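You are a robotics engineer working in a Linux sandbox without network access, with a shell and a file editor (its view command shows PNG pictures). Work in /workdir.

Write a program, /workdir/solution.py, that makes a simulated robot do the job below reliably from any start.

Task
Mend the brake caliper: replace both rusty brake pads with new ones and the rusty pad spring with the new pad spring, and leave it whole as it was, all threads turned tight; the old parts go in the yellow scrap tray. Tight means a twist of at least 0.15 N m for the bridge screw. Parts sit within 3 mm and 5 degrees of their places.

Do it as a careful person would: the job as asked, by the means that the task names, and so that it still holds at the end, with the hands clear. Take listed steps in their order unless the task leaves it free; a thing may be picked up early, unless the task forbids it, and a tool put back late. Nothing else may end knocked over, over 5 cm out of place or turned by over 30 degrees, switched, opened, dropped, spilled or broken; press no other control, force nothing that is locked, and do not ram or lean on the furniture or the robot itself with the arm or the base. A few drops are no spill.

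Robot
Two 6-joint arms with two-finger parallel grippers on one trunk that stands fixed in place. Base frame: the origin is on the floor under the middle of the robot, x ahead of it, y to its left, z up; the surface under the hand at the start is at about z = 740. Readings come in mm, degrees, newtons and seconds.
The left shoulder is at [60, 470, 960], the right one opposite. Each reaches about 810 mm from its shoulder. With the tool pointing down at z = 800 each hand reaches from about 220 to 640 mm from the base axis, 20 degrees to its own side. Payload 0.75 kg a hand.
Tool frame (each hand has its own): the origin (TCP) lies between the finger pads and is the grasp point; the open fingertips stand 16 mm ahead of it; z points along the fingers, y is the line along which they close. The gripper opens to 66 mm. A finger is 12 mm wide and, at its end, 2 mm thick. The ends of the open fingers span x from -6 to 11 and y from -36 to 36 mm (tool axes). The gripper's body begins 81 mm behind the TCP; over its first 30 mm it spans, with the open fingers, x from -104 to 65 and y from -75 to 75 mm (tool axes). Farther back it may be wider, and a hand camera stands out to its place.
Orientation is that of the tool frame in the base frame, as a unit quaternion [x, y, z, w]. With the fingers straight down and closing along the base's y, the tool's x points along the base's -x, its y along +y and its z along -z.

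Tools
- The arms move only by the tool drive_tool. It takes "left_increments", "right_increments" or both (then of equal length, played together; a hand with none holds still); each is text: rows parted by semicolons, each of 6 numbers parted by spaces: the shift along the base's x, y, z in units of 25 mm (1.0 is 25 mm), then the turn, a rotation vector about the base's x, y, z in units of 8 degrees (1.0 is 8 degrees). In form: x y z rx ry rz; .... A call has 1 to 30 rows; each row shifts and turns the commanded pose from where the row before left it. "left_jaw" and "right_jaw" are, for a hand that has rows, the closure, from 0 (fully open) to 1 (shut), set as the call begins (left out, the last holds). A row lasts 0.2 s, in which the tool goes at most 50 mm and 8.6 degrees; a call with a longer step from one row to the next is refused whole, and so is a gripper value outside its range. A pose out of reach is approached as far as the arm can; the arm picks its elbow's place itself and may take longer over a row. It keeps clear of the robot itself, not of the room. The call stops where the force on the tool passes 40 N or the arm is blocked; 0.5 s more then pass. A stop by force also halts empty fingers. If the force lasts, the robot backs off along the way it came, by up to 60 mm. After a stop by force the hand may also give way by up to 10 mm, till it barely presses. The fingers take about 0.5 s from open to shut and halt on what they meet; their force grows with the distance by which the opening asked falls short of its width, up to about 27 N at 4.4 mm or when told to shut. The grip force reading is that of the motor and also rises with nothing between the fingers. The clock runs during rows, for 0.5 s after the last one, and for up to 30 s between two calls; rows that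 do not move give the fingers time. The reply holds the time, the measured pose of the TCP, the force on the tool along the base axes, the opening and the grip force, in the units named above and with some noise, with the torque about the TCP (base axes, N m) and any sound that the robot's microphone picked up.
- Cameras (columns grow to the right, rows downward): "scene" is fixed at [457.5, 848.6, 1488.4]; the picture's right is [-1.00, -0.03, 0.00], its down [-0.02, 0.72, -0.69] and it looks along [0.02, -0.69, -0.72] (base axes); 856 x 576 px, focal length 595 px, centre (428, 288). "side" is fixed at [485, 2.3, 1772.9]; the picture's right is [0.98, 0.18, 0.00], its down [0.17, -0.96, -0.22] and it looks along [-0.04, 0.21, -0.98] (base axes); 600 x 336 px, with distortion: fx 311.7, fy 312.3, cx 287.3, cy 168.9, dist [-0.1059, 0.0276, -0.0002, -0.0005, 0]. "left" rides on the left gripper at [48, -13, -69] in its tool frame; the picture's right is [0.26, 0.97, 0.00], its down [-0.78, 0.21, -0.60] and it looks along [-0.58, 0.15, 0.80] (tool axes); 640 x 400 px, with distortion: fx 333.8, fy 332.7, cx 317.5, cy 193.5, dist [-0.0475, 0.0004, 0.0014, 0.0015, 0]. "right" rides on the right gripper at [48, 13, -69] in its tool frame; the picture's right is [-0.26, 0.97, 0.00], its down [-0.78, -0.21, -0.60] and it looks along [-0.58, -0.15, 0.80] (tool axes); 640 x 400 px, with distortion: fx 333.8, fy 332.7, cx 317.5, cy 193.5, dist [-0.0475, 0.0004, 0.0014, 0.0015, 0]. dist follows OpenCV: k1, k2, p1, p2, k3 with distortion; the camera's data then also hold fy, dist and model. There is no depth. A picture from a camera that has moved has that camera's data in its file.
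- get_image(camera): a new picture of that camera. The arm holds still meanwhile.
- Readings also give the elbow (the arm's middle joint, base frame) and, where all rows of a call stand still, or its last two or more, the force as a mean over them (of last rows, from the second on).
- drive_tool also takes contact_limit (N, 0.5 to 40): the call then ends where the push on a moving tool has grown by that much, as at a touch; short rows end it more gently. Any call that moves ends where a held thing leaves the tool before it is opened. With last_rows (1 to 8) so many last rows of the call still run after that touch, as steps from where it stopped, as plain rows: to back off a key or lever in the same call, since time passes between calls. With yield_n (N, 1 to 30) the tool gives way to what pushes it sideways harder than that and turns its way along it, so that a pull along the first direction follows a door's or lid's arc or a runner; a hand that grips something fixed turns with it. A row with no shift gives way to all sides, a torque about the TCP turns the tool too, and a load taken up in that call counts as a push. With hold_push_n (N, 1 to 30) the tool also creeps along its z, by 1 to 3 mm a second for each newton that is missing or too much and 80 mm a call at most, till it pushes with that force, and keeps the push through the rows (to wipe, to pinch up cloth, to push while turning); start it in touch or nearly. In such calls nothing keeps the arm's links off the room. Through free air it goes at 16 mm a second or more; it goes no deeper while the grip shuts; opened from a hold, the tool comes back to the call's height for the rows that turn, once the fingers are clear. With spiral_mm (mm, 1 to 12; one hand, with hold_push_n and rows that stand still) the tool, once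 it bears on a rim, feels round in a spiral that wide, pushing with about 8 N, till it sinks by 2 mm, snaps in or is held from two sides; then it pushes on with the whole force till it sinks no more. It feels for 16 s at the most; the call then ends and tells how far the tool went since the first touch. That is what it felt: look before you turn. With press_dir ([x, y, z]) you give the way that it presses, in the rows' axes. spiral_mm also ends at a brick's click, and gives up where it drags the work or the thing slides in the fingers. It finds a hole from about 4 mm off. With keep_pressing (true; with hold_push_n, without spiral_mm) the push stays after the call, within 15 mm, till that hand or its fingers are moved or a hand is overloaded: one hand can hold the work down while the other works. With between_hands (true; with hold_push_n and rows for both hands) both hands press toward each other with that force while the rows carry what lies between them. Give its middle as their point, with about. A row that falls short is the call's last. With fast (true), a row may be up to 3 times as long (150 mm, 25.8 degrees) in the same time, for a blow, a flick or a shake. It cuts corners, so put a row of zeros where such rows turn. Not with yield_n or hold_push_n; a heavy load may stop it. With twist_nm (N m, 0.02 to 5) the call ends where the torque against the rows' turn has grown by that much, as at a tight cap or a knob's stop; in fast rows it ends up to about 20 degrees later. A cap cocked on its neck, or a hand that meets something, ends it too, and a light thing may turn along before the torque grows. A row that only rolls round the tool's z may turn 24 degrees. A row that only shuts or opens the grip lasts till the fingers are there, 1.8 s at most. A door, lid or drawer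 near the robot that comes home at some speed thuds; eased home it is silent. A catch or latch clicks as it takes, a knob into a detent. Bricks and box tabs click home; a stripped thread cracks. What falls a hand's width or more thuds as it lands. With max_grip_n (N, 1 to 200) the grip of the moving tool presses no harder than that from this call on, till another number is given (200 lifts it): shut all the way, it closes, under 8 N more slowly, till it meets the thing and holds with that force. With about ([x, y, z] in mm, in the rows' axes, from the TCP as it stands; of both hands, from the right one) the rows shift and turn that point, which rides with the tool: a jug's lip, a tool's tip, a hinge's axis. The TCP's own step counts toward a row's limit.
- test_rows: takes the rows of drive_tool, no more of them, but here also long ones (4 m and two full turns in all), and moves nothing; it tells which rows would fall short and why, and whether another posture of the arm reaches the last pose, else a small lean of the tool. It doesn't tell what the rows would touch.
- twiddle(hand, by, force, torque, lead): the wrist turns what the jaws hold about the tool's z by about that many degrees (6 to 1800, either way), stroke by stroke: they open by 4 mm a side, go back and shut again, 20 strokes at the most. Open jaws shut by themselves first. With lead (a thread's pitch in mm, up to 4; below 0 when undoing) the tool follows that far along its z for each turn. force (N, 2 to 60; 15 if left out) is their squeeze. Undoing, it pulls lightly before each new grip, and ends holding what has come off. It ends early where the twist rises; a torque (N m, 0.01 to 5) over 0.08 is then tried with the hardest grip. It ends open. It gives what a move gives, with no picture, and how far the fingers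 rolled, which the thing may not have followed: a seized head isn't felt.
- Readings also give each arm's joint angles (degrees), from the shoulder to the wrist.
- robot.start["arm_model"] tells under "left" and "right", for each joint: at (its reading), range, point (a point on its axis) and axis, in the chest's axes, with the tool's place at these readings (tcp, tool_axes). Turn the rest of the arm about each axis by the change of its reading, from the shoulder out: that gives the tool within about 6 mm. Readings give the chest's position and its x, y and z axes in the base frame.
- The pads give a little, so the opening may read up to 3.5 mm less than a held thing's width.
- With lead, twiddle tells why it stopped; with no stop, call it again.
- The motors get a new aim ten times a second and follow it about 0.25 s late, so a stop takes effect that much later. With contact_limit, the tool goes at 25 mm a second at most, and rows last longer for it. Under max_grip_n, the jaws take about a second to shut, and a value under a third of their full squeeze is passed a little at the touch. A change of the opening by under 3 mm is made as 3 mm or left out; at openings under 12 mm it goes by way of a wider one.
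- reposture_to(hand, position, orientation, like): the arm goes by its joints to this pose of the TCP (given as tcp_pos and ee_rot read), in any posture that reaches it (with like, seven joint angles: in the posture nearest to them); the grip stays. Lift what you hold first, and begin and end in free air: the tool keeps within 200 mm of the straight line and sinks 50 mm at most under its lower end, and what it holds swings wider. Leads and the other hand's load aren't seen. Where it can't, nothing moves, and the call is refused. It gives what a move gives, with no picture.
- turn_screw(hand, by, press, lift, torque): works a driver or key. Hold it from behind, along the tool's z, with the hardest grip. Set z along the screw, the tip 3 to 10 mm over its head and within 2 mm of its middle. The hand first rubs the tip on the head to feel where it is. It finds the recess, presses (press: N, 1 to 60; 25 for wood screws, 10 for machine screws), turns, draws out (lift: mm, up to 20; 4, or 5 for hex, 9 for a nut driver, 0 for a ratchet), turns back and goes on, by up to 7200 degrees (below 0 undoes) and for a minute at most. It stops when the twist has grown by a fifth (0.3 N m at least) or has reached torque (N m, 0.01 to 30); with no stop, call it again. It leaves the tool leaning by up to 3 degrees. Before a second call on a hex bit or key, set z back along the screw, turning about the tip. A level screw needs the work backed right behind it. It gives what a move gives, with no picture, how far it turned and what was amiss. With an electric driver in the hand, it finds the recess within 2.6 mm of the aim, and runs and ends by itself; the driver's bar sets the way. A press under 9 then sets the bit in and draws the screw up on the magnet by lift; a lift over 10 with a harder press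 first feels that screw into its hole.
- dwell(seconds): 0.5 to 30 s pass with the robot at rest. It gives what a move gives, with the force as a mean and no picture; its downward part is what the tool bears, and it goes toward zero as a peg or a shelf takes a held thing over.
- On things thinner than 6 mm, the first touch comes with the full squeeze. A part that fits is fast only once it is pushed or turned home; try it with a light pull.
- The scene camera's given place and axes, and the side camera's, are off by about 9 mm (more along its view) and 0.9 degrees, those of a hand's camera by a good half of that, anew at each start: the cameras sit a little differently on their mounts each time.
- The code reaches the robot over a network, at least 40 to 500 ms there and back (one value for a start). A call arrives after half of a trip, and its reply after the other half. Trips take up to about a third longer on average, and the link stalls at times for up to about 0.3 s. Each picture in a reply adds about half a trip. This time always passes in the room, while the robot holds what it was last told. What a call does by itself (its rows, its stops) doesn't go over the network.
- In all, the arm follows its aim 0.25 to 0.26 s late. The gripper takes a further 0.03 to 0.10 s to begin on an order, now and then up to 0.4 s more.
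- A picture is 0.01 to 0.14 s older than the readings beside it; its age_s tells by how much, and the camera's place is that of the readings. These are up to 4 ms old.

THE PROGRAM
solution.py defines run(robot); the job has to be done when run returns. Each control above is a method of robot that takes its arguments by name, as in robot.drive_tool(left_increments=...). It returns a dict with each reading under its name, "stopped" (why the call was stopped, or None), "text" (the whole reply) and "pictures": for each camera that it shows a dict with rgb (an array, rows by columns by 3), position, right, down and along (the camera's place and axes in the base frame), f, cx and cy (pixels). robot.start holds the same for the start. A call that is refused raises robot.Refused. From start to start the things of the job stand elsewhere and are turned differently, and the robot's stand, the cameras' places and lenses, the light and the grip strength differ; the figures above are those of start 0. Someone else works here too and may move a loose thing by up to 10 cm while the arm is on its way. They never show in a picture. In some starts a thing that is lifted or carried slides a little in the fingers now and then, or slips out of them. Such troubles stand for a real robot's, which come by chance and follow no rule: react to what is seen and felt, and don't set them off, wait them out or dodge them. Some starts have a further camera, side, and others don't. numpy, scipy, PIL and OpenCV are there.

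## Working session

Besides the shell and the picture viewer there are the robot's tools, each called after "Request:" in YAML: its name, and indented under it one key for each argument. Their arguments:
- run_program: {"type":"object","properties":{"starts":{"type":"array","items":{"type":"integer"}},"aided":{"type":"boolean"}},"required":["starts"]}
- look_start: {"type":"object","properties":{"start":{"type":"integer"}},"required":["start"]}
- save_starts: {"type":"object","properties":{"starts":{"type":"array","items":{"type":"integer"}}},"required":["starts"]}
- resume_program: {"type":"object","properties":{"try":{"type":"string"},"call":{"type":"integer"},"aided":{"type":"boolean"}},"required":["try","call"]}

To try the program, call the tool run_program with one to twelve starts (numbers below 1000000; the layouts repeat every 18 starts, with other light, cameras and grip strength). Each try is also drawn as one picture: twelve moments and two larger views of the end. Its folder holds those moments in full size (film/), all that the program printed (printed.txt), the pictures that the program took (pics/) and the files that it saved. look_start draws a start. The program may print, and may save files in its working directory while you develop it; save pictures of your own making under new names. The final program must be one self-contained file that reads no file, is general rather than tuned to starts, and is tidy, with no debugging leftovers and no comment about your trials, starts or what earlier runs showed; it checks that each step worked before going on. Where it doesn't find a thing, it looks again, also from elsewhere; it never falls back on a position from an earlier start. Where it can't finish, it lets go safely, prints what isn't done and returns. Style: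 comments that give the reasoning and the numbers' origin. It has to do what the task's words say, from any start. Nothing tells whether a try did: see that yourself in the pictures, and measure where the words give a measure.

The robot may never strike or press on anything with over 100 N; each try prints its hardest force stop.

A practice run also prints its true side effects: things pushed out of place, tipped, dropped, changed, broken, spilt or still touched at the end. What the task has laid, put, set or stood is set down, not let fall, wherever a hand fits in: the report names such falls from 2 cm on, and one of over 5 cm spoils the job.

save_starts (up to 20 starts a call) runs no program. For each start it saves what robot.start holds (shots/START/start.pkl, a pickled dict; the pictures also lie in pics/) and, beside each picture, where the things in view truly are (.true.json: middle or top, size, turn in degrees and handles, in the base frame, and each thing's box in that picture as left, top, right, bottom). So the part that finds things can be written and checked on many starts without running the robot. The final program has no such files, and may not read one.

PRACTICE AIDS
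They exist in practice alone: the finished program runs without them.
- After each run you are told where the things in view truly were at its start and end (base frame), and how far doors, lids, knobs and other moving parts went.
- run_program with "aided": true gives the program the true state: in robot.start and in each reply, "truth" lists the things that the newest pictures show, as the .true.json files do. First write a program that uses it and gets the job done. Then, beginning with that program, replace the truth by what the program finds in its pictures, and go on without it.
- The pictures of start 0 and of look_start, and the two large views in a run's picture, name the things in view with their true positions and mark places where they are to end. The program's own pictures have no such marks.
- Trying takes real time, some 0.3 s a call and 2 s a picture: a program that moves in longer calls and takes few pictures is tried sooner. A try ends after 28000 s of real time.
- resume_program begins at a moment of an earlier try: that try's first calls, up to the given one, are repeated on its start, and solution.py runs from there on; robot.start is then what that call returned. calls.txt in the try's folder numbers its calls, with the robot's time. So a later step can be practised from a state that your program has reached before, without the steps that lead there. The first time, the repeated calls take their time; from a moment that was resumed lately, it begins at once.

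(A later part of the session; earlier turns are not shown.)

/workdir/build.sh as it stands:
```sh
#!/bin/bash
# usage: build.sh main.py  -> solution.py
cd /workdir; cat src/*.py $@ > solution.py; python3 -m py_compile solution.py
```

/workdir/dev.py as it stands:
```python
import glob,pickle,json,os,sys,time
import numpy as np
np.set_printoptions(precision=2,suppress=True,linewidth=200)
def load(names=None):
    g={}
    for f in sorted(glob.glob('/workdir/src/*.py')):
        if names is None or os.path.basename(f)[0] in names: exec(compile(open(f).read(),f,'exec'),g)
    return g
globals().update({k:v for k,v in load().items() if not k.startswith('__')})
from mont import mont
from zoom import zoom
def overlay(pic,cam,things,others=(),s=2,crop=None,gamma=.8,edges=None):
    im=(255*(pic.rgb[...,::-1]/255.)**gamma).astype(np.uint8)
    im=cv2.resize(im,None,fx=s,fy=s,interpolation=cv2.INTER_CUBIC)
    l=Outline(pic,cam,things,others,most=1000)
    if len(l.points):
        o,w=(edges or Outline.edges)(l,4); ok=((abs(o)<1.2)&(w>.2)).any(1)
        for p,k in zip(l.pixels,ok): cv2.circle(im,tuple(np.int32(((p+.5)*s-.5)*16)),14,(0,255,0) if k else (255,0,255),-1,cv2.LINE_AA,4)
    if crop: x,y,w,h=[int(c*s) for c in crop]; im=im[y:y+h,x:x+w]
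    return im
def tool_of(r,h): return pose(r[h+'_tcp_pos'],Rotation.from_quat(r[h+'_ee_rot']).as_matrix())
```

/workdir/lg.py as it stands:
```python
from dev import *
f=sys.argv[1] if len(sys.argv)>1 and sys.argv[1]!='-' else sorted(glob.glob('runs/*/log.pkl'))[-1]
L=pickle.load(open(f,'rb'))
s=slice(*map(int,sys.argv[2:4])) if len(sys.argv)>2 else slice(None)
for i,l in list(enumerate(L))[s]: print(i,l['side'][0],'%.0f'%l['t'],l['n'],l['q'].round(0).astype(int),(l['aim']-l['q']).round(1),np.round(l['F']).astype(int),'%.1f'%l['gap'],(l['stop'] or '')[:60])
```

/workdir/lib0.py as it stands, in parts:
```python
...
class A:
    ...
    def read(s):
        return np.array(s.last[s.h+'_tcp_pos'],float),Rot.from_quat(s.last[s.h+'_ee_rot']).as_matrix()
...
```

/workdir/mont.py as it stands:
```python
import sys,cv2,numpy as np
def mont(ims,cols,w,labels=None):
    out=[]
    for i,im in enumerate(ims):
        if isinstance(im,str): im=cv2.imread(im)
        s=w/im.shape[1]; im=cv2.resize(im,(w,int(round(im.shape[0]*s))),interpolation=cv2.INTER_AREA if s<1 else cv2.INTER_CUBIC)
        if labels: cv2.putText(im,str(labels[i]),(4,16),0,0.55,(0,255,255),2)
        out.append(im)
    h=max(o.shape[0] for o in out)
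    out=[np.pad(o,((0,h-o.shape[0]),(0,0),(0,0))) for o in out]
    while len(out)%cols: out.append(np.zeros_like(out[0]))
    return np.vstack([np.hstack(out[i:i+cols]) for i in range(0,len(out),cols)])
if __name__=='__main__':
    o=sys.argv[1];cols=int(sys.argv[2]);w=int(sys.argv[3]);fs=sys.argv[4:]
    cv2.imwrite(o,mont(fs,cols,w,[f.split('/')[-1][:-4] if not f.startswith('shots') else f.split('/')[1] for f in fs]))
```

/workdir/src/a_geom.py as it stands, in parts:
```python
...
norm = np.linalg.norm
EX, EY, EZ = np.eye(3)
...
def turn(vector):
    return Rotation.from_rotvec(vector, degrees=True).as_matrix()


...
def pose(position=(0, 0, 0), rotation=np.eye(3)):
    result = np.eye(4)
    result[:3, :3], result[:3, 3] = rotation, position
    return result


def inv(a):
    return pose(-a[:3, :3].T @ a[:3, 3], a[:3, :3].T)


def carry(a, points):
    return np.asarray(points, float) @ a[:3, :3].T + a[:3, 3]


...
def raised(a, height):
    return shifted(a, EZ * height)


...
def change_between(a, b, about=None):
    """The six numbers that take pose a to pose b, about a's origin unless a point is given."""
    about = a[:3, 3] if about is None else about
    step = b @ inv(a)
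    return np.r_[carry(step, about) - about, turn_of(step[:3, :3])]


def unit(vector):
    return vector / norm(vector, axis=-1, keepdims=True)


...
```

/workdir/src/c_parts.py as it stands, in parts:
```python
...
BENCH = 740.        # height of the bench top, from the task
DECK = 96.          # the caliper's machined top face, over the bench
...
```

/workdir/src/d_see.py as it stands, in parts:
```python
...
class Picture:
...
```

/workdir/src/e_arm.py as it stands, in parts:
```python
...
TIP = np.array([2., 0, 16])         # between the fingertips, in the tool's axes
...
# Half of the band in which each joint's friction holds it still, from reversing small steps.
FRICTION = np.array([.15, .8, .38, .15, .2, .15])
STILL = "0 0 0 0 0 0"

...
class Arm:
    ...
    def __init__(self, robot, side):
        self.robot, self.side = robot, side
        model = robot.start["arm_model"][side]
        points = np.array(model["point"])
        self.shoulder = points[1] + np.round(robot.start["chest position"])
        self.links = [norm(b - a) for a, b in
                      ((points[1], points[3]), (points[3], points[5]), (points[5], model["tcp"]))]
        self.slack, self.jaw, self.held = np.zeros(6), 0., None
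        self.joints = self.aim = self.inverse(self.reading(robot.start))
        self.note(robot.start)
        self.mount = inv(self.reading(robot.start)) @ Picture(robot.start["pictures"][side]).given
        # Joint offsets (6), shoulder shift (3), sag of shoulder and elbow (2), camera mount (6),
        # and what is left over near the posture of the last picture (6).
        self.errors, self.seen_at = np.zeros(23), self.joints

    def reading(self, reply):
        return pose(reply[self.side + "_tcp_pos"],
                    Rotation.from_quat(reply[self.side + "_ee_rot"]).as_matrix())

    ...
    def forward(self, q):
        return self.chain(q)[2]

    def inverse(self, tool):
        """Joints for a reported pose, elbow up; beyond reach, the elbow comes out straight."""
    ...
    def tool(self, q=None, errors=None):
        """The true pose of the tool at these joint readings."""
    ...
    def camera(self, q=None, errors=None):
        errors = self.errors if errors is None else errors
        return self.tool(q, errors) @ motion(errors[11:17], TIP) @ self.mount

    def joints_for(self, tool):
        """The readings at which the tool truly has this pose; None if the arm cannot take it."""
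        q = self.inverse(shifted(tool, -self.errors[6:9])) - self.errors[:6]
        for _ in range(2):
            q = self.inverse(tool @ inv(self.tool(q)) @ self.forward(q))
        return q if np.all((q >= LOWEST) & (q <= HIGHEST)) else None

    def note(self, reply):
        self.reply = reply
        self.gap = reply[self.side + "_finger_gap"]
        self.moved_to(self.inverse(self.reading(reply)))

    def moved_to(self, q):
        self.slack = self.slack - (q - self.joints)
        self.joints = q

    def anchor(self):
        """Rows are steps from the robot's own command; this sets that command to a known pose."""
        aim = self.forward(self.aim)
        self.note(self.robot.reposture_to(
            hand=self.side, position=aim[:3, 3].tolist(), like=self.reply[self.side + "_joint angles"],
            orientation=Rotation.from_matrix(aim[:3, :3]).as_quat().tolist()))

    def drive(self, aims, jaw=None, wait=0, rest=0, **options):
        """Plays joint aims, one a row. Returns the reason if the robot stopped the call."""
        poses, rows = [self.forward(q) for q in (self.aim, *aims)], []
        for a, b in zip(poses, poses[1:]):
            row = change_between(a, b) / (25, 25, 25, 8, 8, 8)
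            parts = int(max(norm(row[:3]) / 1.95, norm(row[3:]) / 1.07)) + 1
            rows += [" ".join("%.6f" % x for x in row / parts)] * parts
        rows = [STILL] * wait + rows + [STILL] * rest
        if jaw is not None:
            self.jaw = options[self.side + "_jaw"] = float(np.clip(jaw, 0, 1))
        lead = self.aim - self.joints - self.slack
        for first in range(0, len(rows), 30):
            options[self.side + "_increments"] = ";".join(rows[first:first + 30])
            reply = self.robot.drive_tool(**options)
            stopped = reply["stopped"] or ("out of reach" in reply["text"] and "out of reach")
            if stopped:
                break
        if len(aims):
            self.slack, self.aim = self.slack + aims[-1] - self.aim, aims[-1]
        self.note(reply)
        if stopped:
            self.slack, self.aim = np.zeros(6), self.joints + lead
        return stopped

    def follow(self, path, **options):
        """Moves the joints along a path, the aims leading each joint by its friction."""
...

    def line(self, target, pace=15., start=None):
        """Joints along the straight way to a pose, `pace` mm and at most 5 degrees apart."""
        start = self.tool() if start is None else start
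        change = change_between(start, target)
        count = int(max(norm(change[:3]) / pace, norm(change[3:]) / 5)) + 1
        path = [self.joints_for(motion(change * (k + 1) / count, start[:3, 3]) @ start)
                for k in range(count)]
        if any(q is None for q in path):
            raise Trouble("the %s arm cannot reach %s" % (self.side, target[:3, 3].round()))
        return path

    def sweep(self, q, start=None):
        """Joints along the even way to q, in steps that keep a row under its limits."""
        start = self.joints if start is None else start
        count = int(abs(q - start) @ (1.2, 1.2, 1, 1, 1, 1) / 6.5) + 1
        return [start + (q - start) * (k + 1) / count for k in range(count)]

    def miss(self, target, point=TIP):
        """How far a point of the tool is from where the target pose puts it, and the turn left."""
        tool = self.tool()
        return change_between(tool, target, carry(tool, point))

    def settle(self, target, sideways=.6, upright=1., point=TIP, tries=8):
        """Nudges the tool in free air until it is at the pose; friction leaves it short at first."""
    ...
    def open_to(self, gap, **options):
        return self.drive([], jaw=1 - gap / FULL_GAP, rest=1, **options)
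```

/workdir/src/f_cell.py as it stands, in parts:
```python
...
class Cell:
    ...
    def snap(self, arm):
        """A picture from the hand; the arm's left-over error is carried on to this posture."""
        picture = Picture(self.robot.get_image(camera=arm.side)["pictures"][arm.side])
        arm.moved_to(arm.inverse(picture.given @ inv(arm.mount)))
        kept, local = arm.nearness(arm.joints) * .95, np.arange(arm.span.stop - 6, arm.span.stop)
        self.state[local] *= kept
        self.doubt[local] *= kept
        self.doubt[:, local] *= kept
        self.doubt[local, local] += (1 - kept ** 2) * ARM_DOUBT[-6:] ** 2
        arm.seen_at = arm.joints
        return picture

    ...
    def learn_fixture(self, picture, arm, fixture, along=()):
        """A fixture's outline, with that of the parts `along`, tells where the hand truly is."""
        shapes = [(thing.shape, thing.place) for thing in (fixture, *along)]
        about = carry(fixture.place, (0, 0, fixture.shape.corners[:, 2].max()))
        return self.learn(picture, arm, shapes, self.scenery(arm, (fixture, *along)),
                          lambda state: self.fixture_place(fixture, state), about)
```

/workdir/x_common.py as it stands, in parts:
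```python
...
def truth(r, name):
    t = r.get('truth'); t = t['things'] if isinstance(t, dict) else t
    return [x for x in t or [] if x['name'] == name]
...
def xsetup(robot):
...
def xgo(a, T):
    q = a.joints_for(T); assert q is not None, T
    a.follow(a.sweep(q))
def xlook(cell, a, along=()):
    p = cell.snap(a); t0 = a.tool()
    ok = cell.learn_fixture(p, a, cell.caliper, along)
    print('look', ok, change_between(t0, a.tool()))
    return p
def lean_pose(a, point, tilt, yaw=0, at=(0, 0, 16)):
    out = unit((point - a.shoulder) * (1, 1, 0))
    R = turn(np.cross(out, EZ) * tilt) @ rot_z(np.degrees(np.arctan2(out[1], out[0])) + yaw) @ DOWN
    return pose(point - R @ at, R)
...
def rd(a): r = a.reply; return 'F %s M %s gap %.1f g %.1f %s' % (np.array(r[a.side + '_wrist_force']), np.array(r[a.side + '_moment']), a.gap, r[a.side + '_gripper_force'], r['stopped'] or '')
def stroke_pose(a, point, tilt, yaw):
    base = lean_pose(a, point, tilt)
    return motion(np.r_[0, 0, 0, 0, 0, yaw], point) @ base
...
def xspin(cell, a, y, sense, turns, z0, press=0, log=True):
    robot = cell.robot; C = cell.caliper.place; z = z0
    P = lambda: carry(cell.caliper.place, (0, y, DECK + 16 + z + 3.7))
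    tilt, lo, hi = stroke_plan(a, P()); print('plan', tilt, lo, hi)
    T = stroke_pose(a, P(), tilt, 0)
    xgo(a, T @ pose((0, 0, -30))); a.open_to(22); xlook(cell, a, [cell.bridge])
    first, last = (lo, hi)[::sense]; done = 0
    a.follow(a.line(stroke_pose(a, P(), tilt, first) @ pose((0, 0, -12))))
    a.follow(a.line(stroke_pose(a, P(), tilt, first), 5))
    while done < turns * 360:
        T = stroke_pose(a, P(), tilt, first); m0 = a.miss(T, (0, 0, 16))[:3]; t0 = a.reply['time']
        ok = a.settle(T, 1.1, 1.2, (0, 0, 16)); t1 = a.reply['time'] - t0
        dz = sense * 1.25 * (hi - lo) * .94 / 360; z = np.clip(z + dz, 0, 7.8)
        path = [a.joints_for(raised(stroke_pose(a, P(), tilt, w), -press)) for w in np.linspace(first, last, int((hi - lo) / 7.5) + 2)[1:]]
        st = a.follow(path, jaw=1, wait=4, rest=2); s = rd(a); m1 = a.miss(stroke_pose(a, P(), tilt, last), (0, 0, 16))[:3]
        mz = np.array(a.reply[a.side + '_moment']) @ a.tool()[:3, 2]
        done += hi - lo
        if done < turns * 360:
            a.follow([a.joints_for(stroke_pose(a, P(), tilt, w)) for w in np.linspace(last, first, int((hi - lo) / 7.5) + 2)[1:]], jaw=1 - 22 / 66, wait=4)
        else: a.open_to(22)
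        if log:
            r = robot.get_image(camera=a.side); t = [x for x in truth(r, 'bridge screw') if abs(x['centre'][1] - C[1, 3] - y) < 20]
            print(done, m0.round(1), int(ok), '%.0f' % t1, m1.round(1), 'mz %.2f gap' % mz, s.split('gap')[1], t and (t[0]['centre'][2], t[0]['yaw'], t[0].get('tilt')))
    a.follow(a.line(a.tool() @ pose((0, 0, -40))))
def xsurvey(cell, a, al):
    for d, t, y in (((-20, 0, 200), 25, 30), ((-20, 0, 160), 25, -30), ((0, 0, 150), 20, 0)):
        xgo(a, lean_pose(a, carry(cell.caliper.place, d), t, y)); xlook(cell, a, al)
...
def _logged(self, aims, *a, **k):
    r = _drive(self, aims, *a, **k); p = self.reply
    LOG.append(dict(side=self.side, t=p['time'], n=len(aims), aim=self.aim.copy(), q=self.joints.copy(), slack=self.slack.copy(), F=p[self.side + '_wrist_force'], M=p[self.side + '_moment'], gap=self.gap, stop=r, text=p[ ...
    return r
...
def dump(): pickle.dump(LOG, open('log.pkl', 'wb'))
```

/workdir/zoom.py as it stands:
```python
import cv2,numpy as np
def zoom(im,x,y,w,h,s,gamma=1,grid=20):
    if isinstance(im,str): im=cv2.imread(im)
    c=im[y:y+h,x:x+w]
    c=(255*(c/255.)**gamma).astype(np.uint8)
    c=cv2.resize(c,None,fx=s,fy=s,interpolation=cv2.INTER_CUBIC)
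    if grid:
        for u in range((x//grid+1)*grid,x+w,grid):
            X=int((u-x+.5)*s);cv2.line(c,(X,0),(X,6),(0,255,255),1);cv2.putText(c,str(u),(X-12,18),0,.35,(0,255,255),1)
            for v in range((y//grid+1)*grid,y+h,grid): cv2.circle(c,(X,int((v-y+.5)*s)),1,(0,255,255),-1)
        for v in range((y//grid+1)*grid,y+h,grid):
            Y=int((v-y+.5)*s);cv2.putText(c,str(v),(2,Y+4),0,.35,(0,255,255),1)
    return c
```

```bash
cd /workdir && python3 lg.py
```

```text
0 l 3 0 [-51  21  65   0  96 -50] [-0.1 -0.4 -0.3  0.1 -0.  -0. ] [ 3 -4  5] 21.8 
1 l 8 23 [-49  50  55   0  46   0] [ 0.1 -0.2 -1.3  0.1 -0.  -0. ] [-10  11   0] 21.8 
2 l 10 7 [-57  60  36  26  68 -61] [ 0.   0.  -0.8  0.   0.   0. ] [-11  18  -1] 21.8 out of reach
3 l 12 1 [-57  61  36  26  68 -61] [ 0.   0.  -0.8  0.   0.   0. ] [-10  17  -1] 21.8 out of reach
4 l 13 1 [-57  61  36  26  68 -61] [ 0.   0.  -0.8  0.   0.   0. ] [-10  15   0] 21.8 out of reach
5 l 14 1 [-57  61  36  26  68 -61] [ 0.   0.  -0.8  0.   0.   0. ] [-9 14 -1] 21.8 out of reach
6 l 15 1 [-57  61  36  26  68 -61] [ 0.   0.  -0.8  0.   0.   0. ] [-9 14  0] 21.8 out of reach
7 l 16 14 [-57  61  37  26  67 -59] [ 0.   0.  -0.8  0.   0.   0. ] [ 13 -18  -3] 21.8 out of reach
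8 l 21 19 [-40  63  28 -28  76  62] [-0.6 -0.6  3.1  1.2 -4.   1.5] [-17  14  -2] 21.8 
9 l 22 1 [-40  63  31 -27  72  64] [-1.  -1.8  4.3  1.5 -4.9  1.2] [12 -9  1] 21.8 
10 l 24 1 [-40  63  30 -27  73  64] [-1.  -2.2  4.   1.5 -4.6  1. ] [ 5 -4 -3] 21.8 
11 l 27 14 [-58  57  41  28  63 -60] [-0.5  4.2 -5.8  0.6  3.9 -2.2] [-9 17 -1] 21.8 
12 l 28 2 [-58  58  40  28  64 -61] [-0.7  3.1 -5.3  0.8  3.6 -2. ] [-10  17  -1] 21.8 out of reach
13 l 30 2 [-58  58  40  28  65 -61] [-0.7  3.1 -5.3  0.8  3.6 -2. ] [-11  16   0] 21.8 out of reach
14 l 31 2 [-58  58  40  28  65 -61] [-0.7  3.1 -5.3  0.8  3.6 -2. ] [-9 17 -1] 21.8 out of reach
15 l 32 2 [-58  58  40  28  65 -61] [-0.7  3.1 -5.3  0.8  3.6 -2. ] [-9 15 -1] 21.8 out of reach
16 l 36 14 [-40  69  19 -27  82  62] [-0.8 -3.4  7.5  1.1 -6.7  0.2] [-6  5  1] 21.8 
17 l 37 2 [-40  62  35 -27  71  65] [-1.1 -3.7  4.7  1.3 -5.9 -1. ] [ 20 -17  -1] 21.8 
18 l 38 2 [-41  61  33 -27  71  64] [-1.1 -3.8  4.3  1.3 -5.6 -1.3] [ 3 -3 -7] 21.8 
19 l 39 1 [-41  62  32 -27  72  64] [-1.2 -1.9  4.5  1.5 -5.9 -1.3] [-16  13  -2] 21.8 
20 l 41 1 [-41  62  32 -27  71  64] [-1.1 -1.8  4.4  1.3 -5.4 -1.2] [ 3 -2  4] 21.8 
21 l 47 26 [-49  47  60  -4  41   5] [-1.5 -0.8 -0.3  5.3 -0.9 -6.4] [ 14 -15  -3] 21.8 
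22 l 49 7 [-58  55  42  30  62 -64] [-0.7  3.2 -5.4  1.   3.9 -1.9] [-10  15  -1] 21.8 
23 l 50 2 [-58  55  42  30  62 -64] [-0.9  2.2 -4.9  1.2  3.7 -2.1] [-9 16 -1] 21.8 out of reach
24 l 52 2 [-58  55  42  30  62 -64] [-0.9  2.2 -4.9  1.2  3.7 -2.1] [-8 15 -1] 21.8 out of reach
25 l 53 2 [-58  55  42  30  62 -64] [-0.9  2.2 -4.9  1.2  3.7 -2.1] [-9 14 -1] 21.8 out of reach
26 l 54 2 [-58  55  42  30  62 -64] [-0.9  2.2 -4.9  1.2  3.7 -2.1] [-7 13 -1] 21.8 out of reach
27 l 58 13 [-41  64  29 -25  74  59] [-0.8 -1.7  2.4  0.9 -3.5 -1.6] [-12  10   0] 21.8 
28 l 59 1 [-41  61  37 -26  68  60] [-1.2 -3.5  2.9  1.2 -4.1 -2.3] [ 20 -16  -1] 21.8 
29 l 60 2 [-41  59  36 -25  67  59] [-0.9 -3.8  3.4  0.8 -4.3 -1.9] [ 18 -16  -2] 21.8 
30 l 61 1 [-41  59  37 -25  67  59] [-0.6 -3.5  2.8  0.9 -3.6 -1.7] [ 20 -17  -2] 21.8 
31 l 62 1 [-41  59  37 -25  67  59] [-0.7 -1.6  1.8  1.  -3.2 -2. ] [ 3 -4  2] 21.8 
32 l 66 13 [-57  55  44  26  60 -59] [-0.9  2.5 -5.5  1.1  4.1 -2.2] [-9 16 -2] 21.8 
33 l 67 1 [-57  58  38  26  67 -60] [-0.5  3.  -6.6  0.6  4.4 -1.4] [-10  16   0] 21.8 
34 l 68 1 [-57  59  37  26  67 -60] [-0.5  3.  -6.5  0.7  4.4 -1. ] [-12  17  -2] 21.8 
35 l 72 13 [-41  63  29 -26  74  60] [-0.8 -1.2  1.5  0.7 -3.  -1.8] [-15  12  -2] 21.8 
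36 l 73 1 [-41  62  35 -26  69  59] [-1.1 -3.9  3.7  0.8 -4.6 -1.8] [ 21 -17  -1] 21.8 
37 l 74 2 [-41  58  38 -26  66  60] [-1.  -3.3  2.6  1.  -3.9 -2. ] [ 20 -16   0] 21.8 
38 l 76 1 [-41  58  38 -26  66  60] [-0.7 -1.6  1.8  1.2 -3.5 -2.1] [-4  3  1] 21.8 
39 l 77 1 [-41  58  38 -26  66  60] [-0.7 -1.2  1.3  1.1 -3.2 -2.2] [-14  12   0] 21.8 
40 l 82 22 [-48  48  57  -4  43   4] [-1.5 -1.5 -0.3  4.7 -0.7 -6.2] [ 13 -15  -1] 21.8 
41 l 84 5 [-55  50  51  23  52 -47] [-1.   1.9 -4.2  1.9  3.3 -3. ] [-10  14  -2] 21.8 
42 l 85 2 [-55  54  47  21  56 -44] [-0.9  1.8 -4.   1.9  2.9 -3. ] [-11  16  -2] 21.8 
43 l 86 1 [-55  54  47  21  56 -44] [-0.8  1.9 -4.2  1.9  3.1 -2.9] [-10  13   0] 21.8 
44 l 89 9 [-43  56  42 -20  62  44] [-0.9 -0.8  0.6  1.5 -2.4 -2.8] [-14  12  -1] 21.8 
45 l 90 1 [-43  55  47 -21  57  44] [-1.2 -2.5  1.   2.  -2.9 -3.3] [ 17 -16  -2] 21.8 
46 l 92 2 [-43  54  47 -21  56  44] [-1.3 -2.8  1.3  2.4 -3.1 -3.8] [ 9 -8 -5] 21.8 
47 l 93 1 [-43  54  46 -20  57  44] [-1.  -2.7  0.8  1.9 -2.8 -3.1] [ 2 -3 -7] 21.8 
48 l 94 1 [-43  54  47 -20  56  43] [-1.2 -2.8  1.5  1.6 -3.1 -2.8] [ 18 -16  -1] 21.8 
49 l 97 9 [-55  51  52  20  50 -43] [-1.1  1.7 -4.   2.4  3.3 -3.5] [-10  14  -1] 21.8 
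50 l 98 1 [-55  54  47  21  56 -44] [-0.9  1.6 -3.9  1.9  3.1 -3. ] [-10  15   0] 21.8 
51 l 101 9 [-43  56  42 -20  62  44] [-1.  -0.8  0.8  1.7 -2.6 -2.8] [-13  13  -1] 21.8 
52 l 102 1 [-43  56  46 -21  57  44] [-1.3 -3.   1.9  1.9 -3.3 -3.2] [ 18 -16  -2] 21.8 
53 l 103 2 [-43  53  47 -21  56  44] [-1.2 -2.9  1.9  2.  -3.4 -3.3] [ 17 -15  -1] 21.8 
54 l 104 1 [-43  53  47 -21  56  44] [-0.8 -0.9  0.7  1.9 -2.7 -3. ] [-6  6  0] 21.8 
55 l 106 1 [-43  53  47 -21  56  44] [-0.8 -0.8  1.3  1.6 -3.2 -2.9] [-4  4  4] 21.8 
```

```bash
cd /workdir && python3 -c "
import pickle
L=pickle.load(open('runs/012_start4/log.pkl','rb'));print(L[2]['text']);print([l for l in L[12]['text'].split('\n') if 'reach' in l])"
```

```text
time: 10.5
left_tcp_pos: [465.8, -7.0, 903.0]
left_ee_rot: [0.023, 0.967, -0.004, 0.254]
left_wrist_force: [-10.7, 18.1, -0.9]
left_moment: [-0.26, -0.03, -0.15]
left_finger_gap: 21.8
left_gripper_force: 0.0
left_joint angles: [57.0, 49.3, 0.0, 47.1, -25.7, 67.8, 60.7]
left_elbow: [205.2, 247.0, 1110.0]
left hand out of reach, approached as far as the arm can: row 7 (row 7: the arm would meet the other arm; short by 1.0 mm and 4.0 degrees)
right_tcp_pos: [339.6, -94.0, 1025.9]
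right_ee_rot: [-0.003, 1.0, -0.006, -0.005]
right_wrist_force: [-2.8, -2.6, -1.9]
right_moment: [0.11, -0.13, -0.02]
right_finger_gap: 66.0
right_gripper_force: 0.2
right_joint angles: [53.3, 23.0, 0.0, 64.6, 0.1, 93.4, 53.0]
right_elbow: [163.0, -332.0, 1213.1]
left joints allow a turn about the tool's z of: [230.0, -110.0]
chest position: [-0.1, 0.2, 960.1]
chest axes: [[1.0, 0.0, 0.0], [0.0, 1.0, 0.0], [0.0, 0.0, 1.0]]
['left hand out of reach, approached as far as the arm can: row 1 (row 1: the arm would meet the other arm; short by 3.0 mm and 3.0 degrees)']
```

```bash
cd /workdir && python3 - <<'E'
s=open('src/e_arm.py').read()
s=s.replace('''        lead = self.aim - self.joints - self.slack
''','')
s=s.replace('''            self.slack, self.aim = np.zeros(6), self.joints + lead
''','''            self.slack, self.aim, self.adrift = np.zeros(6), self.joints, True
''')
s=s.replace('''        aim = self.forward(self.aim)
''','''        aim, self.adrift = self.forward(self.aim), False
''')
s=s.replace("self.slack, self.jaw, self.held = np.zeros(6), 0., None","self.slack, self.jaw, self.held, self.adrift = np.zeros(6), 0., None, True")
s=s.replace('''STILL =''','''PARKED = np.array([0, -20, 115, 0, 85, 0.])
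STILL =''')
open('src/e_arm.py','w').write(s)
s=open('x_common.py').read()
s=s.replace('''    a.follow(a.sweep(q))''','''    if a.adrift: a.anchor()
    a.follow(a.sweep(q))''')
s=s.replace('''    a.follow(a.line(stroke_pose(a, P(), tilt, first) @ pose((0, 0, -12))))
''','''    a.follow(a.sweep(a.joints_for(stroke_pose(a, P(), tilt, first) @ pose((0, 0, -12)))))
''')
s=s.replace("s.split('gap')[1]","s.split('gap')[1][:70]")
open('x_common.py','w').write(s)
E
cat > x4.py <<'E'
def run(robot):
  try:
    cell = xsetup(robot); a, b = cell.arms
    b.follow(b.sweep(PARKED))
    al = [cell.bridge, *cell.screws]
    xsurvey(cell, a, al)
    xspin(cell, a, -56, 1, 7.2, 0)
    xspin(cell, a, 56, 1, 7.2, 0)
    xgo(a, lean_pose(a, carry(cell.caliper.place, (0, 0, 170)), 20, 0)); xlook(cell, a, [])
  finally: dump()
E
./build.sh x_common.py x4.py
```

```text
(no output)
```

Request:
run_program:
  starts: [4]
  aided: true

```text
start 4: the program ran to its end; ended at 670 s after 259 calls; force stops 2, the hardest at 48 N; side effects: none; picture: runs/013_start4/film.png
truly, at the start (base frame, mm): new brake pad middle [498.0, -210.0, 776.0], turned -90.0 degrees; new brake pad middle [552.0, -210.0, 776.0], turned -90.0 degrees; new pad spring middle [430.0, -100.0, 746.0], turned 155.0 degrees; pad bridge middle [475.0, 50.0, 844.0], turned -90.0 degrees; bridge screw middle [475.0, 106.0, 843.0], turned -90.0 degrees; bridge screw middle [475.0, -6.0, 843.0], turned -90.0 degrees; rusty brake pad middle [456.0, 50.0, 816.0], turned -90.0 degrees; rusty brake pad middle [494.0, 50.0, 816.0], turned 90.0 degrees; rusty pad spring middle [475.0, 50.0, 836.0], turned -90.0 degrees; scrap top [485.0, 330.0, 744.0], turned -88.0 degrees; green t-handle hex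 key middle [320.0, -264.0, 800.0], turned -180.0 degrees; yellow scrap tray middle [485.0, 330.0, 760.0], turned -88.0 degrees
truly, at the end (base frame, mm): new brake pad middle [498.0, -210.0, 776.0], turned -90.0 degrees; new brake pad middle [552.0, -210.0, 776.0], turned -90.0 degrees; new pad spring middle [430.0, -100.0, 746.0], turned 155.0 degrees; pad bridge middle [475.0, 50.0, 844.0], turned -90.0 degrees; bridge screw middle [475.0, 106.0, 851.0], turned -36.0 degrees; bridge screw middle [475.0, -6.0, 851.0], turned 157.0 degrees; rusty brake pad middle [456.0, 50.0, 816.0], turned -90.0 degrees; rusty brake pad middle [494.0, 50.0, 816.0], turned 90.0 degrees; rusty pad spring middle [475.0, 50.0, 836.0], turned -90.0 degrees; scrap top [485.0, 330.0, 744.0], turned -88.0 degrees; green t-handle hex key middle [320.0, -264.0, 800.0], turned -180.0 degrees; caliper leaflet middle [756.0, 80.0, 873.0], turned -87.0 degrees; yellow scrap tray middle [485.0, 330.0, 760.0], turned -88.0 degrees
): the force on the tool passe (844.0, -169.0, 0)
770 [-0.4 -0.6  1. ] 0 10 [2.4 1.  0.5] mz -0.08 gap  10.4 g 33.0  (845.0, -85.0, 0)
880 [-1.   0.1 -3.4] 1 3 [ 0.4  0.9 -0.2] mz -0.07 gap  10.4 g 33.0  (845.0, 34.0, 0)
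990 [ 0.4  0.1 -1.2] 1 2 [0.4 0.8 0. ] mz -0.07 gap  10.5 g 33.0  (846.0, 153.0, 0)
1100 [-0.3  1.9  0.9] 1 4 [ 0.9  0.8 -0. ] mz -0.02 gap  10.4 g 32.9  (846.0, -87.0, 0)
1210 [ 1.8  1.4 -1.7] 1 2 [ 0.2  0.8 -1.5] mz -0.05 gap  10.4 g 32.6  (846.0, 35.0, 0)
1320 [-1.4  1.9 -2.2] 1 2 [ 0.2  0.9 -0.1] mz -0.10 gap  10.5 g 33.1  (847.0, 154.0, 0)
1430 [-1.3  0.4 -1.9] 1 2 [1.8 1.  1. ] mz -0.07 gap  10.6 g 32.8  (847.0, -88.0, 0)
1540 [ 0.   2.1 -2.8] 1 2 [-0.1  1.  -1.5] mz -0.05 gap  10.4 g 33.1  (848.0, 35.0, 0)
1650 [-1.2  0.7  2.6] 1 6 [ 0.9  0.9 -1.9] mz -0.06 gap  10.4 g 32.8  (848.0, 154.0, 0)
1760 [ 0.5  1.3 -4. ] 1 2 [ 0.2  1.  -1.2] mz -0.09 gap  10.4 g 32.9  (848.0, -86.0, 0)
1870 [-1.   2.2 -1.7] 1 2 [ 1.   0.8 -1.4] mz -0.03 gap  10.4 g 32.6  (849.0, 33.0, 0)
1980 [ 1.1  0.6 -2.7] 1 2 [ 0.5  0.9 -1. ] mz -0.07 gap  10.4 g 33.0  (849.0, 154.0, 0)
2090 [-0.4  1.4 -4.4] 1 6 [ 1.1  1.  -0.5] mz -0.05 gap  10.5 g 33.0  (850.0, -87.0, 0)
2200 [-1.3 -0.6  0.2] 1 2 [ 0.8  0.9 -0.8] mz -0.02 gap  10.4 g 33.0  (850.0, 34.0, 0)
2310 [-0.1  1.1 -2.9] 1 3 [ 1.   0.8 -0.9] mz -0.07 gap  10.5 g 32.9  (851.0, 152.0, 0)
2420 [-0.3  2.3 -2.8] 0 10 [ 0.7  1.1 -1.3] mz -0.07 gap  10.4 g 32.7  (851.0, -87.0, 0)
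2530 [ 0.9 -0.1 -0.5] 1 2 [ 0.4  2.5 -3.2] mz 0.02 gap  10.5 g 33.3  (851.0, 37.0, 0)
2640 [-0.3  2.8 -3.4] 0 10 [ 2.8  1.2 -1.9] mz -0.04 gap  10.4 g 33.4  (851.0, 157.0, 0)
plan 0 -165 155
look True [ 0.03 -0.93 -0.13 -0.03 -0.03 -0.27]
320 [ 1.4 -2.8  0.7] 1 2 [0.  0.9 0.4] mz 0.03 gap  10.4 g 33.1  (844.0, -155.0, 0)
640 [ 1.2 -0.2  0.3] 1 4 [ 0.1  0.7 -0.1] mz 0.05 gap  10.4 g 33.3  (845.0, 144.0, 0)
960 [-0.2 -0.9  3.6] 1 8 [-0.4  2.2 -0.7] mz 0.02 gap  10.4 g 32.8  (847.0, 85.0, 0)
1280 [-1.9 -2.2  0.6] 1 3 [-0.3  1.2  0.3] mz 0.05 gap  10.4 g 32.9  (848.0, 25.0, 0)
1600 [ 0.9 -0.1  0.4] 1 0 [ 1.  -1.4  0.4] mz 0.02 gap  10.6 g 33.1  (849.0, -35.0, 0)
1920 [-0.1  1.3  5.1] 1 5 [ 0.9 -1.6  0.6] mz 0.07 gap  10.6 g 33.4  (850.0, -95.0, 0)
2240 [1.7 1.1 0.4] 0 10 [ 1.  -0.7 -0.1] mz 0.05 gap  10.5 g 33.0  (851.0, -155.0, 0)
2560 [0.7 0.1 0.5] 1 0 [ 0.7 -1.1 -0.6] mz 0.02 gap  11.8 g 33.2  (851.0, 6.0, 0)
2880 [ 0.2  1.8 -2.3] 1 3 [-0.   0.  -4.1] mz 0.03 gap  10.4 g 32.8  (851.0, -36.0, 0)
look True [-0.53 -0.24  0.2  -0.04  0.03  0.05]
```

```bash
cd /workdir && cat runs/013*/printed.txt | head -20
```

```text
fingers True [-3.79  0.64 -7.21 -0.47 -0.37 -0.13]
fingers True [ 6.69  4.84 -4.46 -0.15 -0.25  0.1 ]
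look True [ 2.21 -6.72  3.6  -1.02 -2.09 -1.73]
look True [-0.13 -0.13 -0.04 -0.17  0.02  0.09]
look True [-0.61 -1.28  0.08 -0.18  0.25 -1.64]
plan 30 -55 55
look True [-0.56  1.08  0.22  0.15 -0.17 -0.96]
110 [-3.  -2.4 -0.8] 1 5 [-0.   0.5 -1.4] mz 0.01 gap  10.5 g 32.4  (844.0, 7.0, 0)
220 [ 3.2 -0.1 -0.4] 0 10 [-0.2  1.1 -1. ] mz -0.00 gap  10.5 g 32.9  (844.0, 100.0, 0)
330 [-1.4 -0.8 -0.4] 1 8 [-0.2  0.6 -1.2] mz -0.03 gap  10.5 g 32.7  (844.0, -163.0, 0)
440 [-0.7 -2.9  0.4] 1 9 [-0.5  0.3 -0.5] mz -0.03 gap  12.0 g 32.7  (845.0, -108.0, 0)
550 [4.3 2.8 0.4] 0 10 [-5.5 -8.9  0.1] mz 0.10 gap  0.0 g 25.4  (844.0, 169.0, 0)
660 [ -4.6 -17.5  -0.9] 0 14 [-0.7  4.5  0.1] mz 0.10 gap  11.5 g 33.3 stopped in row 9 (left hand): the force on the tool passe (844.0, -169.0, 0)
770 [-0.4 -0.6  1. ] 0 10 [2.4 1.  0.5] mz -0.08 gap  10.4 g 33.0  (845.0, -85.0, 0)
880 [-1.   0.1 -3.4] 1 3 [ 0.4  0.9 -0.2] mz -0.07 gap  10.4 g 33.0  (845.0, 34.0, 0)
990 [ 0.4  0.1 -1.2] 1 2 [0.4 0.8 0. ] mz -0.07 gap  10.5 g 33.0  (846.0, 153.0, 0)
1100 [-0.3  1.9  0.9] 1 4 [ 0.9  0.8 -0. ] mz -0.02 gap  10.4 g 32.9  (846.0, -87.0, 0)
1210 [ 1.8  1.4 -1.7] 1 2 [ 0.2  0.8 -1.5] mz -0.05 gap  10.4 g 32.6  (846.0, 35.0, 0)
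1320 [-1.4  1.9 -2.2] 1 2 [ 0.2  0.9 -0.1] mz -0.10 gap  10.5 g 33.1  (847.0, 154.0, 0)
1430 [-1.3  0.4 -1.9] 1 2 [1.8 1.  1. ] mz -0.07 gap  10.6 g 32.8  (847.0, -88.0, 0)
```

```bash
cd /workdir && python3 - <<'E'
from dev import *
L=pickle.load(open('runs/013_start4/log.pkl','rb'))
D=np.array([l['aim']-l['q'] for l in L if l['side']=='left' and l['gap']>15][60:])
print(np.percentile(D,[2,10,50,90,98],axis=0))
print([ (l['aim']-l['q']).round(1) for l in L if l['side']=='right'])
E
tail -3 runs/013_start4/calls.txt; python3 lg.py - 0 12
```

```text
[[-0.51 -3.11 -1.27 -0.32 -3.24 -0.46]
 [-0.42 -2.97 -0.43 -0.15 -2.83  0.18]
 [-0.05 -1.51  1.83  0.33 -1.74  0.67]
 [ 0.36 -0.5   3.68  0.72  0.25  1.1 ]
 [ 0.63 -0.13  4.13  0.9   0.52  1.23]]
[array([ 0.9, -0. ,  1.4, -0.9, -1.7,  0.8])]
257 668.0 s drive_tool
258 669.7 s drive_tool
259 670.1 s get_image
0 r 11 39 [ -1 -21 114   1  87  -1] [ 0.9 -0.   1.4 -0.9 -1.7  0.8] [6 1 4] 66.0 
1 l 16 15 [-47  40  64   0  53 -30] [ 0.1 -0.2 -1.1  0.1 -0.3  0.1] [-9  9 -1] 66.0 
2 l 20 11 [-46  43  66   0  49  28] [ 0.2 -0.5 -0.1 -0.2 -0.2  0.5] [-3  3  3] 66.0 
3 l 24 10 [-45  50  55   0  59  -1] [ 0.2 -0.2 -1.2  0.1  0.6 -0.4] [-12  11  -1] 66.0 
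4 l 27 5 [-49  50  60   1  44  -4] [ 0.1 -1.7 -0.4 -0.  -0.2  0.1] [ 10 -12  -1] 66.0 
5 l 28 0 [-49  50  60   1  44  -4] [ 0.1 -1.8 -0.5 -0.1 -0.2  0.1] [ 4 -5 -2] 21.8 
6 l 36 30 [-40  67  29 -26  75  65] [ 0.3 -0.5 -0.6 -0.6  0.   0.5] [-19  14   0] 21.8 
7 l 37 2 [-40  68  28 -27  74  65] [-0.5 -0.2 -0.4 -0.2 -0.7  0.3] [-16  15   5] 22.0 
8 l 38 1 [-40  68  28 -27  73  65] [-0.6 -1.5 -0.1 -0.  -0.1 -0. ] [ 18 -13   1] 21.9 
9 l 40 1 [-40  67  30 -28  72  66] [-0.4 -1.9  0.5 -0.3 -0.5  0.4] [ 21 -15   2] 21.7 
10 l 41 1 [-40  67  29 -27  73  65] [-0.4  0.3 -1.   0.1  0.9  0. ] [-13  12   3] 21.6 
11 l 42 1 [-40  67  30 -27  72  66] [-0.2 -1.7  0.3 -0.2  0.   0.4] [ 20 -16   2] 21.5 
```

```bash
cd /workdir && python3 - <<'E'
s=open('src/e_arm.py').read()
s=s.replace('''FRICTION = np.array([.15, .8, .38, .15, .2, .15])
''','''FRICTION = np.array([.15, .8, .42, .15, .2, .15])
# Where the middle of that band lies, since the arm sags, and by how much this may differ.
SAG, SAG_RANGE = np.array([[0, -.8, -.55, 0, 0, 0], [.3, .9, .8, .4, .5, .4]])
''')
s=s.replace("self.slack, self.jaw, self.held, self.adrift = np.zeros(6), 0., None, True","self.sag, self.held, self.adrift, self.touching = SAG, None, True, False")
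a=s.index('        self.moved_to(self.inverse');b=s.index('    def anchor(')
s=s[:a]+'''        self.joints = self.inverse(self.reading(reply))

'''+s[b:]
a=s.index('        aim, self.adrift =');b=s.index('    def line(')
s=s[:a]+'''        aim = self.forward(self.aim)
        try:
            self.note(self.robot.reposture_to(
                hand=self.side, position=aim[:3, 3].tolist(), like=self.reply[self.side + "_joint angles"],
                orientation=Rotation.from_matrix(aim[:3, :3]).as_quat().tolist()))
            self.adrift = bool(self.reply["stopped"])
        except self.robot.Refused:
            self.adrift = True

    def drive(self, aims, jaw=None, wait=0, rest=0, **options):
        """Plays joint aims, one a row. Returns the reason if the robot stopped the call."""
        poses, rows = [self.forward(q) for q in (self.aim, *aims)], []
        for a, b in zip(poses, poses[1:]):
            row = change_between(a, b) / (25, 25, 25, 8, 8, 8)
            parts = int(max(norm(row[:3]) / 1.95, norm(row[3:]) / 1.07)) + 1
            rows += [" ".join("%.6f" % x for x in row / parts)] * parts
        rows = [STILL] * wait + rows + [STILL] * rest
        if jaw is not None:
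            options[self.side + "_jaw"] = float(np.clip(jaw, 0, 1))
        for first in range(0, len(rows), 30):
            options[self.side + "_increments"] = ";".join(rows[first:first + 30])
            reply = self.robot.drive_tool(**options)
            self.note(reply)
            stopped = reply["stopped"] or ("out of reach" in reply["text"] and "out of reach")
            if stopped:
                self.aim = self.joints + self.sag
                self.anchor()
                return stopped
        if len(aims):
            self.aim = aims[-1]

    def follow(self, path, touching=False, **options):
        """Moves the joints along a path, the aims leading each joint by its sag and friction."""
        lead, band = self.aim - self.joints, 1.3 * FRICTION
        if not (self.touching or self.adrift):
            self.sag = np.clip(self.sag, lead - band, lead + band).clip(SAG - SAG_RANGE, SAG + SAG_RANGE)
        aims, slack, last = [], np.clip(lead - self.sag, -band, band), self.joints
        for q in path:
            step = q - last
            wanted = np.sign(step) * np.maximum(FRICTION, np.sign(step) * slack)
            slack = slack + (wanted - slack) * np.clip(abs(step) / .08, 0, 1)
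            aims.append(q + self.sag + slack)
            last = q
        self.touching = touching
        return self.drive(aims, **options)

'''+s[b:]
open('src/e_arm.py','w').write(s)
s=open('src/f_cell.py').read()
s=s.replace("arm.moved_to(arm.inverse(picture.given @ inv(arm.mount)))","arm.joints = arm.inverse(picture.given @ inv(arm.mount))")
open('src/f_cell.py','w').write(s)
s=open('x_common.py').read()
s=s.replace("slack=self.slack.copy()","sag=self.sag.copy()")
s+='''
SHOTS = []
def xshot(cell, a, tag):
    r = cell.robot.get_image(camera=a.side); p = Picture(r['pictures'][a.side])
    class R:
        def get_image(self, camera): return r
    rb, cell.robot = cell.robot, R(); cell.snap(a); cell.robot = rb
    ok = cell.learn_fixture(p, a, cell.caliper)
    SHOTS.append(dict(tag=tag, data=r['pictures'][a.side], cam=a.camera(), tool=a.tool(), gap=a.gap, cal=cell.caliper.place, truth=r.get('truth'), ok=ok))
    return r
def dumps(): dump(); pickle.dump(SHOTS, open('shots.pkl', 'wb'))
def xresume(robot, start):
    now = robot.start; robot.start = pickle.load(open('/workdir/shots/%d/start.pkl' % start, 'rb'))
    import json; robot.start['truth'] = sum([json.load(open(f))['things'] for f in __import__('glob').glob('/workdir/shots/%d/pics/*scene*.true.json' % start)], [])
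    cell = xsetup(robot); r = robot.dwell(seconds=.5)
    for a in cell.arms: a.note(r); a.aim = a.joints + SAG; a.anchor()
    return cell
def pinch(point, across, lean, at=TIP):
    y = unit(np.array(across, float)); z = turn(y * lean) @ -EZ; R = np.array([np.cross(y, z), y, z]).T
    return pose(point - R @ at, R)
def xline(a, T, pace=8, **k): return a.follow(a.line(T, pace), **k)
def T_(r, name): return [(x['centre'], x['yaw'], x.get('tilt')) for x in truth(r, name)]
'''
open('x_common.py','w').write(s)
E
ls shots/4 shots/4/pics | head -20; head -c 500 shots/4/pics/*scene*.true.json
cat > x5.py <<'E'
def run(robot):
  try:
    cell = xresume(robot, 4); a, b = cell.arms
    for s in cell.screws: s.place = raised(s.place, 7.8)
    xsurvey(cell, a, [cell.bridge])
    C = lambda *p: carry(cell.caliper.place, p)
    a.open_to(0)
    for ax, lean in (((1, 1, 0), 0), ((1, 1, 0), -25), ((1, 1, 0), 15), ((0, 1, 0), -35)):
        P = lambda z: pinch(C(-29, 58, DECK + z), ax, lean, (0, 0, 16))
        if a.joints_for(P(25)) is None: print('no', lean); continue
        xgo(a, P(25)); xlook(cell, a, [cell.bridge]); xline(a, P(8)); a.settle(P(8), 1, 2)
        xline(a, P(-5), 2, touching=True); xlook(cell, a, [cell.bridge])
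        print('touch', lean, carry(inv(cell.caliper.place) @ a.tool(), (0, 0, 16)), a.tool()[2, :3], rd(a)); xline(a, P(30))
    G = lambda z: pinch(C(0, 0, DECK + z), (1, 0, 0), -14)
    xgo(a, G(45)); a.open_to(31); xlook(cell, a, [cell.bridge]); xline(a, G(20)); print(a.settle(G(20))); xline(a, G(11), 3); print(a.settle(G(11)), a.miss(G(11)))
    a.drive([], jaw=1, rest=4); print(rd(a)); xshot(cell, a, 'bridge gripped')
    xline(a, G(31), 3); r = xshot(cell, a, 'bridge 20'); print(rd(a), T_(r, 'pad bridge'), T_(r, 'bridge screw'))
    xline(a, G(50), 5); r = xshot(cell, a, 'bridge 40'); print(rd(a), T_(r, 'pad bridge'), T_(r, 'bridge screw'))
    B = lambda z: pinch(np.array([340, 230, BENCH + z]), (1, 0, 0), -14)
    xline(a, B(146), 20); xline(a, B(35), 15); xline(a, B(6), 2, touching=True); print(a.miss(B(11))); r = xshot(cell, a, 'bridge down'); print(rd(a), T_(r, 'pad bridge'), T_(r, 'bridge screw'))
    a.open_to(36); xline(a, B(80)); r = xshot(cell, a, 'bridge left'); print(T_(r, 'pad bridge'), T_(r, 'bridge screw'))
    cell.bridge.place = None
    for s in cell.screws: s.place = None
    xline(a, B(180), 20); a.open_to(66)
    for d, t, y in (((0, 0, 150), 20, 0), ((0, 0, 140), 25, 60), ((0, 0, 140), 25, -60), ((10, 20, 150), 12, 130)):
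        xgo(a, lean_pose(a, C(*d), t, y)); xshot(cell, a, 'spring in')
  finally: dumps()
E
./build.sh x_common.py x5.py
```

```text
shots/4:
pics
start.pkl

shots/4/pics:
000_left.json
000_left.png
000_left.true.json
000_right.json
000_right.png
000_right.true.json
000_scene.json
000_scene.png
000_scene.true.json
000_side.json
000_side.png
000_side.true.json
{"time_s": 0.0, "things": [{"name": "new brake pad", "centre": [498.0, -210.0, 776.0], "size": [82.0, 14.0, 64.0], "yaw": -90.0, "tilt": 0, "foot_top_z": [744.0, 808.0], "box": [464, 197, 489, 232]}, {"name": "new brake pad", "centre": [552.0, -210.0, 776.0], "size": [82.0, 14.0, 64.0], "yaw": -90.0, "tilt": 0, "foot_top_z": [744.0, 808.0], "box": [439, 190, 464, 224]}, {"name": "new pad spring", "centre": [430.0, -100.0, 746.0], "size": [80.0, 38.0, 13.0], "yaw": 155.0, "tilt": 0, "foot_top_z":
```

Request:
resume_program:
  try: "013_start4"
  call: 259
  aided: true

```text
start 4: the program crashed; ended at 789 s after 61 calls; force stops 2, the hardest at 48 N; side effects: none; picture: runs/014_start4/film.png
truly, at the start (base frame, mm): new brake pad middle [498.0, -210.0, 776.0], turned -90.0 degrees; new brake pad middle [552.0, -210.0, 776.0], turned -90.0 degrees; new pad spring middle [430.0, -100.0, 746.0], turned 155.0 degrees; pad bridge middle [475.0, 50.0, 844.0], turned -90.0 degrees; bridge screw middle [475.0, 106.0, 843.0], turned -90.0 degrees; bridge screw middle [475.0, -6.0, 843.0], turned -90.0 degrees; rusty brake pad middle [456.0, 50.0, 816.0], turned -90.0 degrees; rusty brake pad middle [494.0, 50.0, 816.0], turned 90.0 degrees; rusty pad spring middle [475.0, 50.0, 836.0], turned -90.0 degrees; scrap top [485.0, 330.0, 744.0], turned -88.0 degrees; green t-handle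 hex key middle [320.0, -264.0, 800.0], turned -180.0 degrees; yellow scrap tray middle [485.0, 330.0, 760.0], turned -88.0 degrees
truly, at the end (base frame, mm): new brake pad middle [498.0, -210.0, 776.0], turned -90.0 degrees; new brake pad middle [552.0, -210.0, 776.0], turned -90.0 degrees; new pad spring middle [430.0, -100.0, 746.0], turned 155.0 degrees; pad bridge middle [337.0, 234.0, 748.0], turned -89.0 degrees; bridge screw middle [336.0, 292.0, 756.0], turned -33.0 degrees; bridge screw middle [336.0, 179.0, 756.0], turned 157.0 degrees; rusty brake pad middle [456.0, 50.0, 816.0], turned -90.0 degrees; rusty brake pad middle [493.0, 50.0, 816.0], turned 90.0 degrees; rusty pad spring middle [475.0, 50.0, 836.0], turned -90.0 degrees; scrap top [485.0, 330.0, 744.0], turned -88.0 degrees; green t-handle hex key middle [320.0, -264.0, 800.0], turned -180.0 degrees; caliper leaflet middle [756.0, 80.0, 873.0], turned -87.0 degrees; yellow scrap tray middle [485.0, 330.0, 760.0], turned -88.0 degrees
2 -0.09]
touch 0 [-29.04  57.66  96.18] [-0.  0. -1.] F [ 3.9 -3.5 15.6] M [0.4  0.31 0.07] gap 0.0 g 23.2 
look True [-0.32  0.38 -0.45 -0.07 -0.15 -0.04]
look True [-0.11 -0.05  0.06  0.01 -0.04 -0.01]
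touch -25 [-28.2   58.99  99.61] [-0.43  0.   -0.9 ] F [-8.1  8.8 21.5] M [0.3  0.43 0.02] gap 0.0 g 23.7 
no 15
look True [-0.01  1.   -0.41  0.09  0.1   0.11]
look True [-0.12  0.06  0.2  -0.    0.12  0.03]
touch -35 [-29.22  58.06 100.9 ] [-0.59  0.   -0.81] F [-10.3   8.1  21.6] M [ 0.02  0.29 -0.03] gap 0.0 g 23.1 
look True [ 0.17 -0.37  0.5  -0.03 -0.12  0.02]
True
True [-0.18 -0.34  0.03 -0.43 -0.16 -0.01]
F [-14.8  12.8   0.4] M [-0.11 -0.29  0.02] gap 25.2 g 33.3 
F [ 15.9 -14.4  -4. ] M [ 0.1  -0.02 -0.01] gap 25.2 g 33.2  [([475.0, 50.0, 860.0], -90.0, 0)] [([475.0, 106.0, 860.0], -36.0, 0), ([476.0, -6.0, 860.0], 157.0, 0)]
F [ 5.7 -3.8 -8.2] M [-0.27 -0.16  0.  ] gap 25.2 g 33.5  [([474.0, 50.0, 882.0], -90.0, 0)] [([474.0, 105.0, 881.0], -36.0, 0), ([475.0, -7.0, 881.0], 157.0, 0)]
[-1.38 -1.13  1.09  0.22  0.14 -0.48]
F [-6.6  7.7 17.7] M [ 0.22  0.34 -0.15] gap 25.1 g 32.9  [([337.0, 235.0, 748.0], -89.0, 0)] [([336.0, 292.0, 756.0], -33.0, 17), ([336.0, 179.0, 756.0], 157.0, 18)]
[([337.0, 234.0, 748.0], -89.0, 0)] [([336.0, 292.0, 756.0], -33.0, 17), ([336.0, 179.0, 756.0], 157.0, 17)]
Traceback (most recent call last):
  File "solution.py", line 906, in run
    xgo(a, lean_pose(a, C(*d), t, y)); xshot(cell, a, 'spring in')
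                                       ~~~~~^^^^^^^^^^^^^^^^^^^^^^
  File "solution.py", line 866, in xshot
    ok = cell.learn_fixture(p, a, cell.caliper)
  File "solution.py", line 764, in learn_fixture
    return self.learn(picture, arm, shapes, self.scenery(arm, (fixture, *along)),
           ~~~~~~~~~~^^^^^^^^^^^^^^^^^^^^^^^^^^^^^^^^^^^^^^^^^^^^^^^^^^^^^^^^^^^^
  File "solution.py", line 752, in learn
    part.place = fixture.place @ inv(old) @ part.place
                 ~~~~~~~~~~~~~~~~~~~~~~~~~^~~~~~~~~~~~
ValueError: matmul: Input operand 1 does not have enough dimensions (has 0, gufunc core with signature (n?,k),(k,m?)->(n?,m?) requires 1)
```

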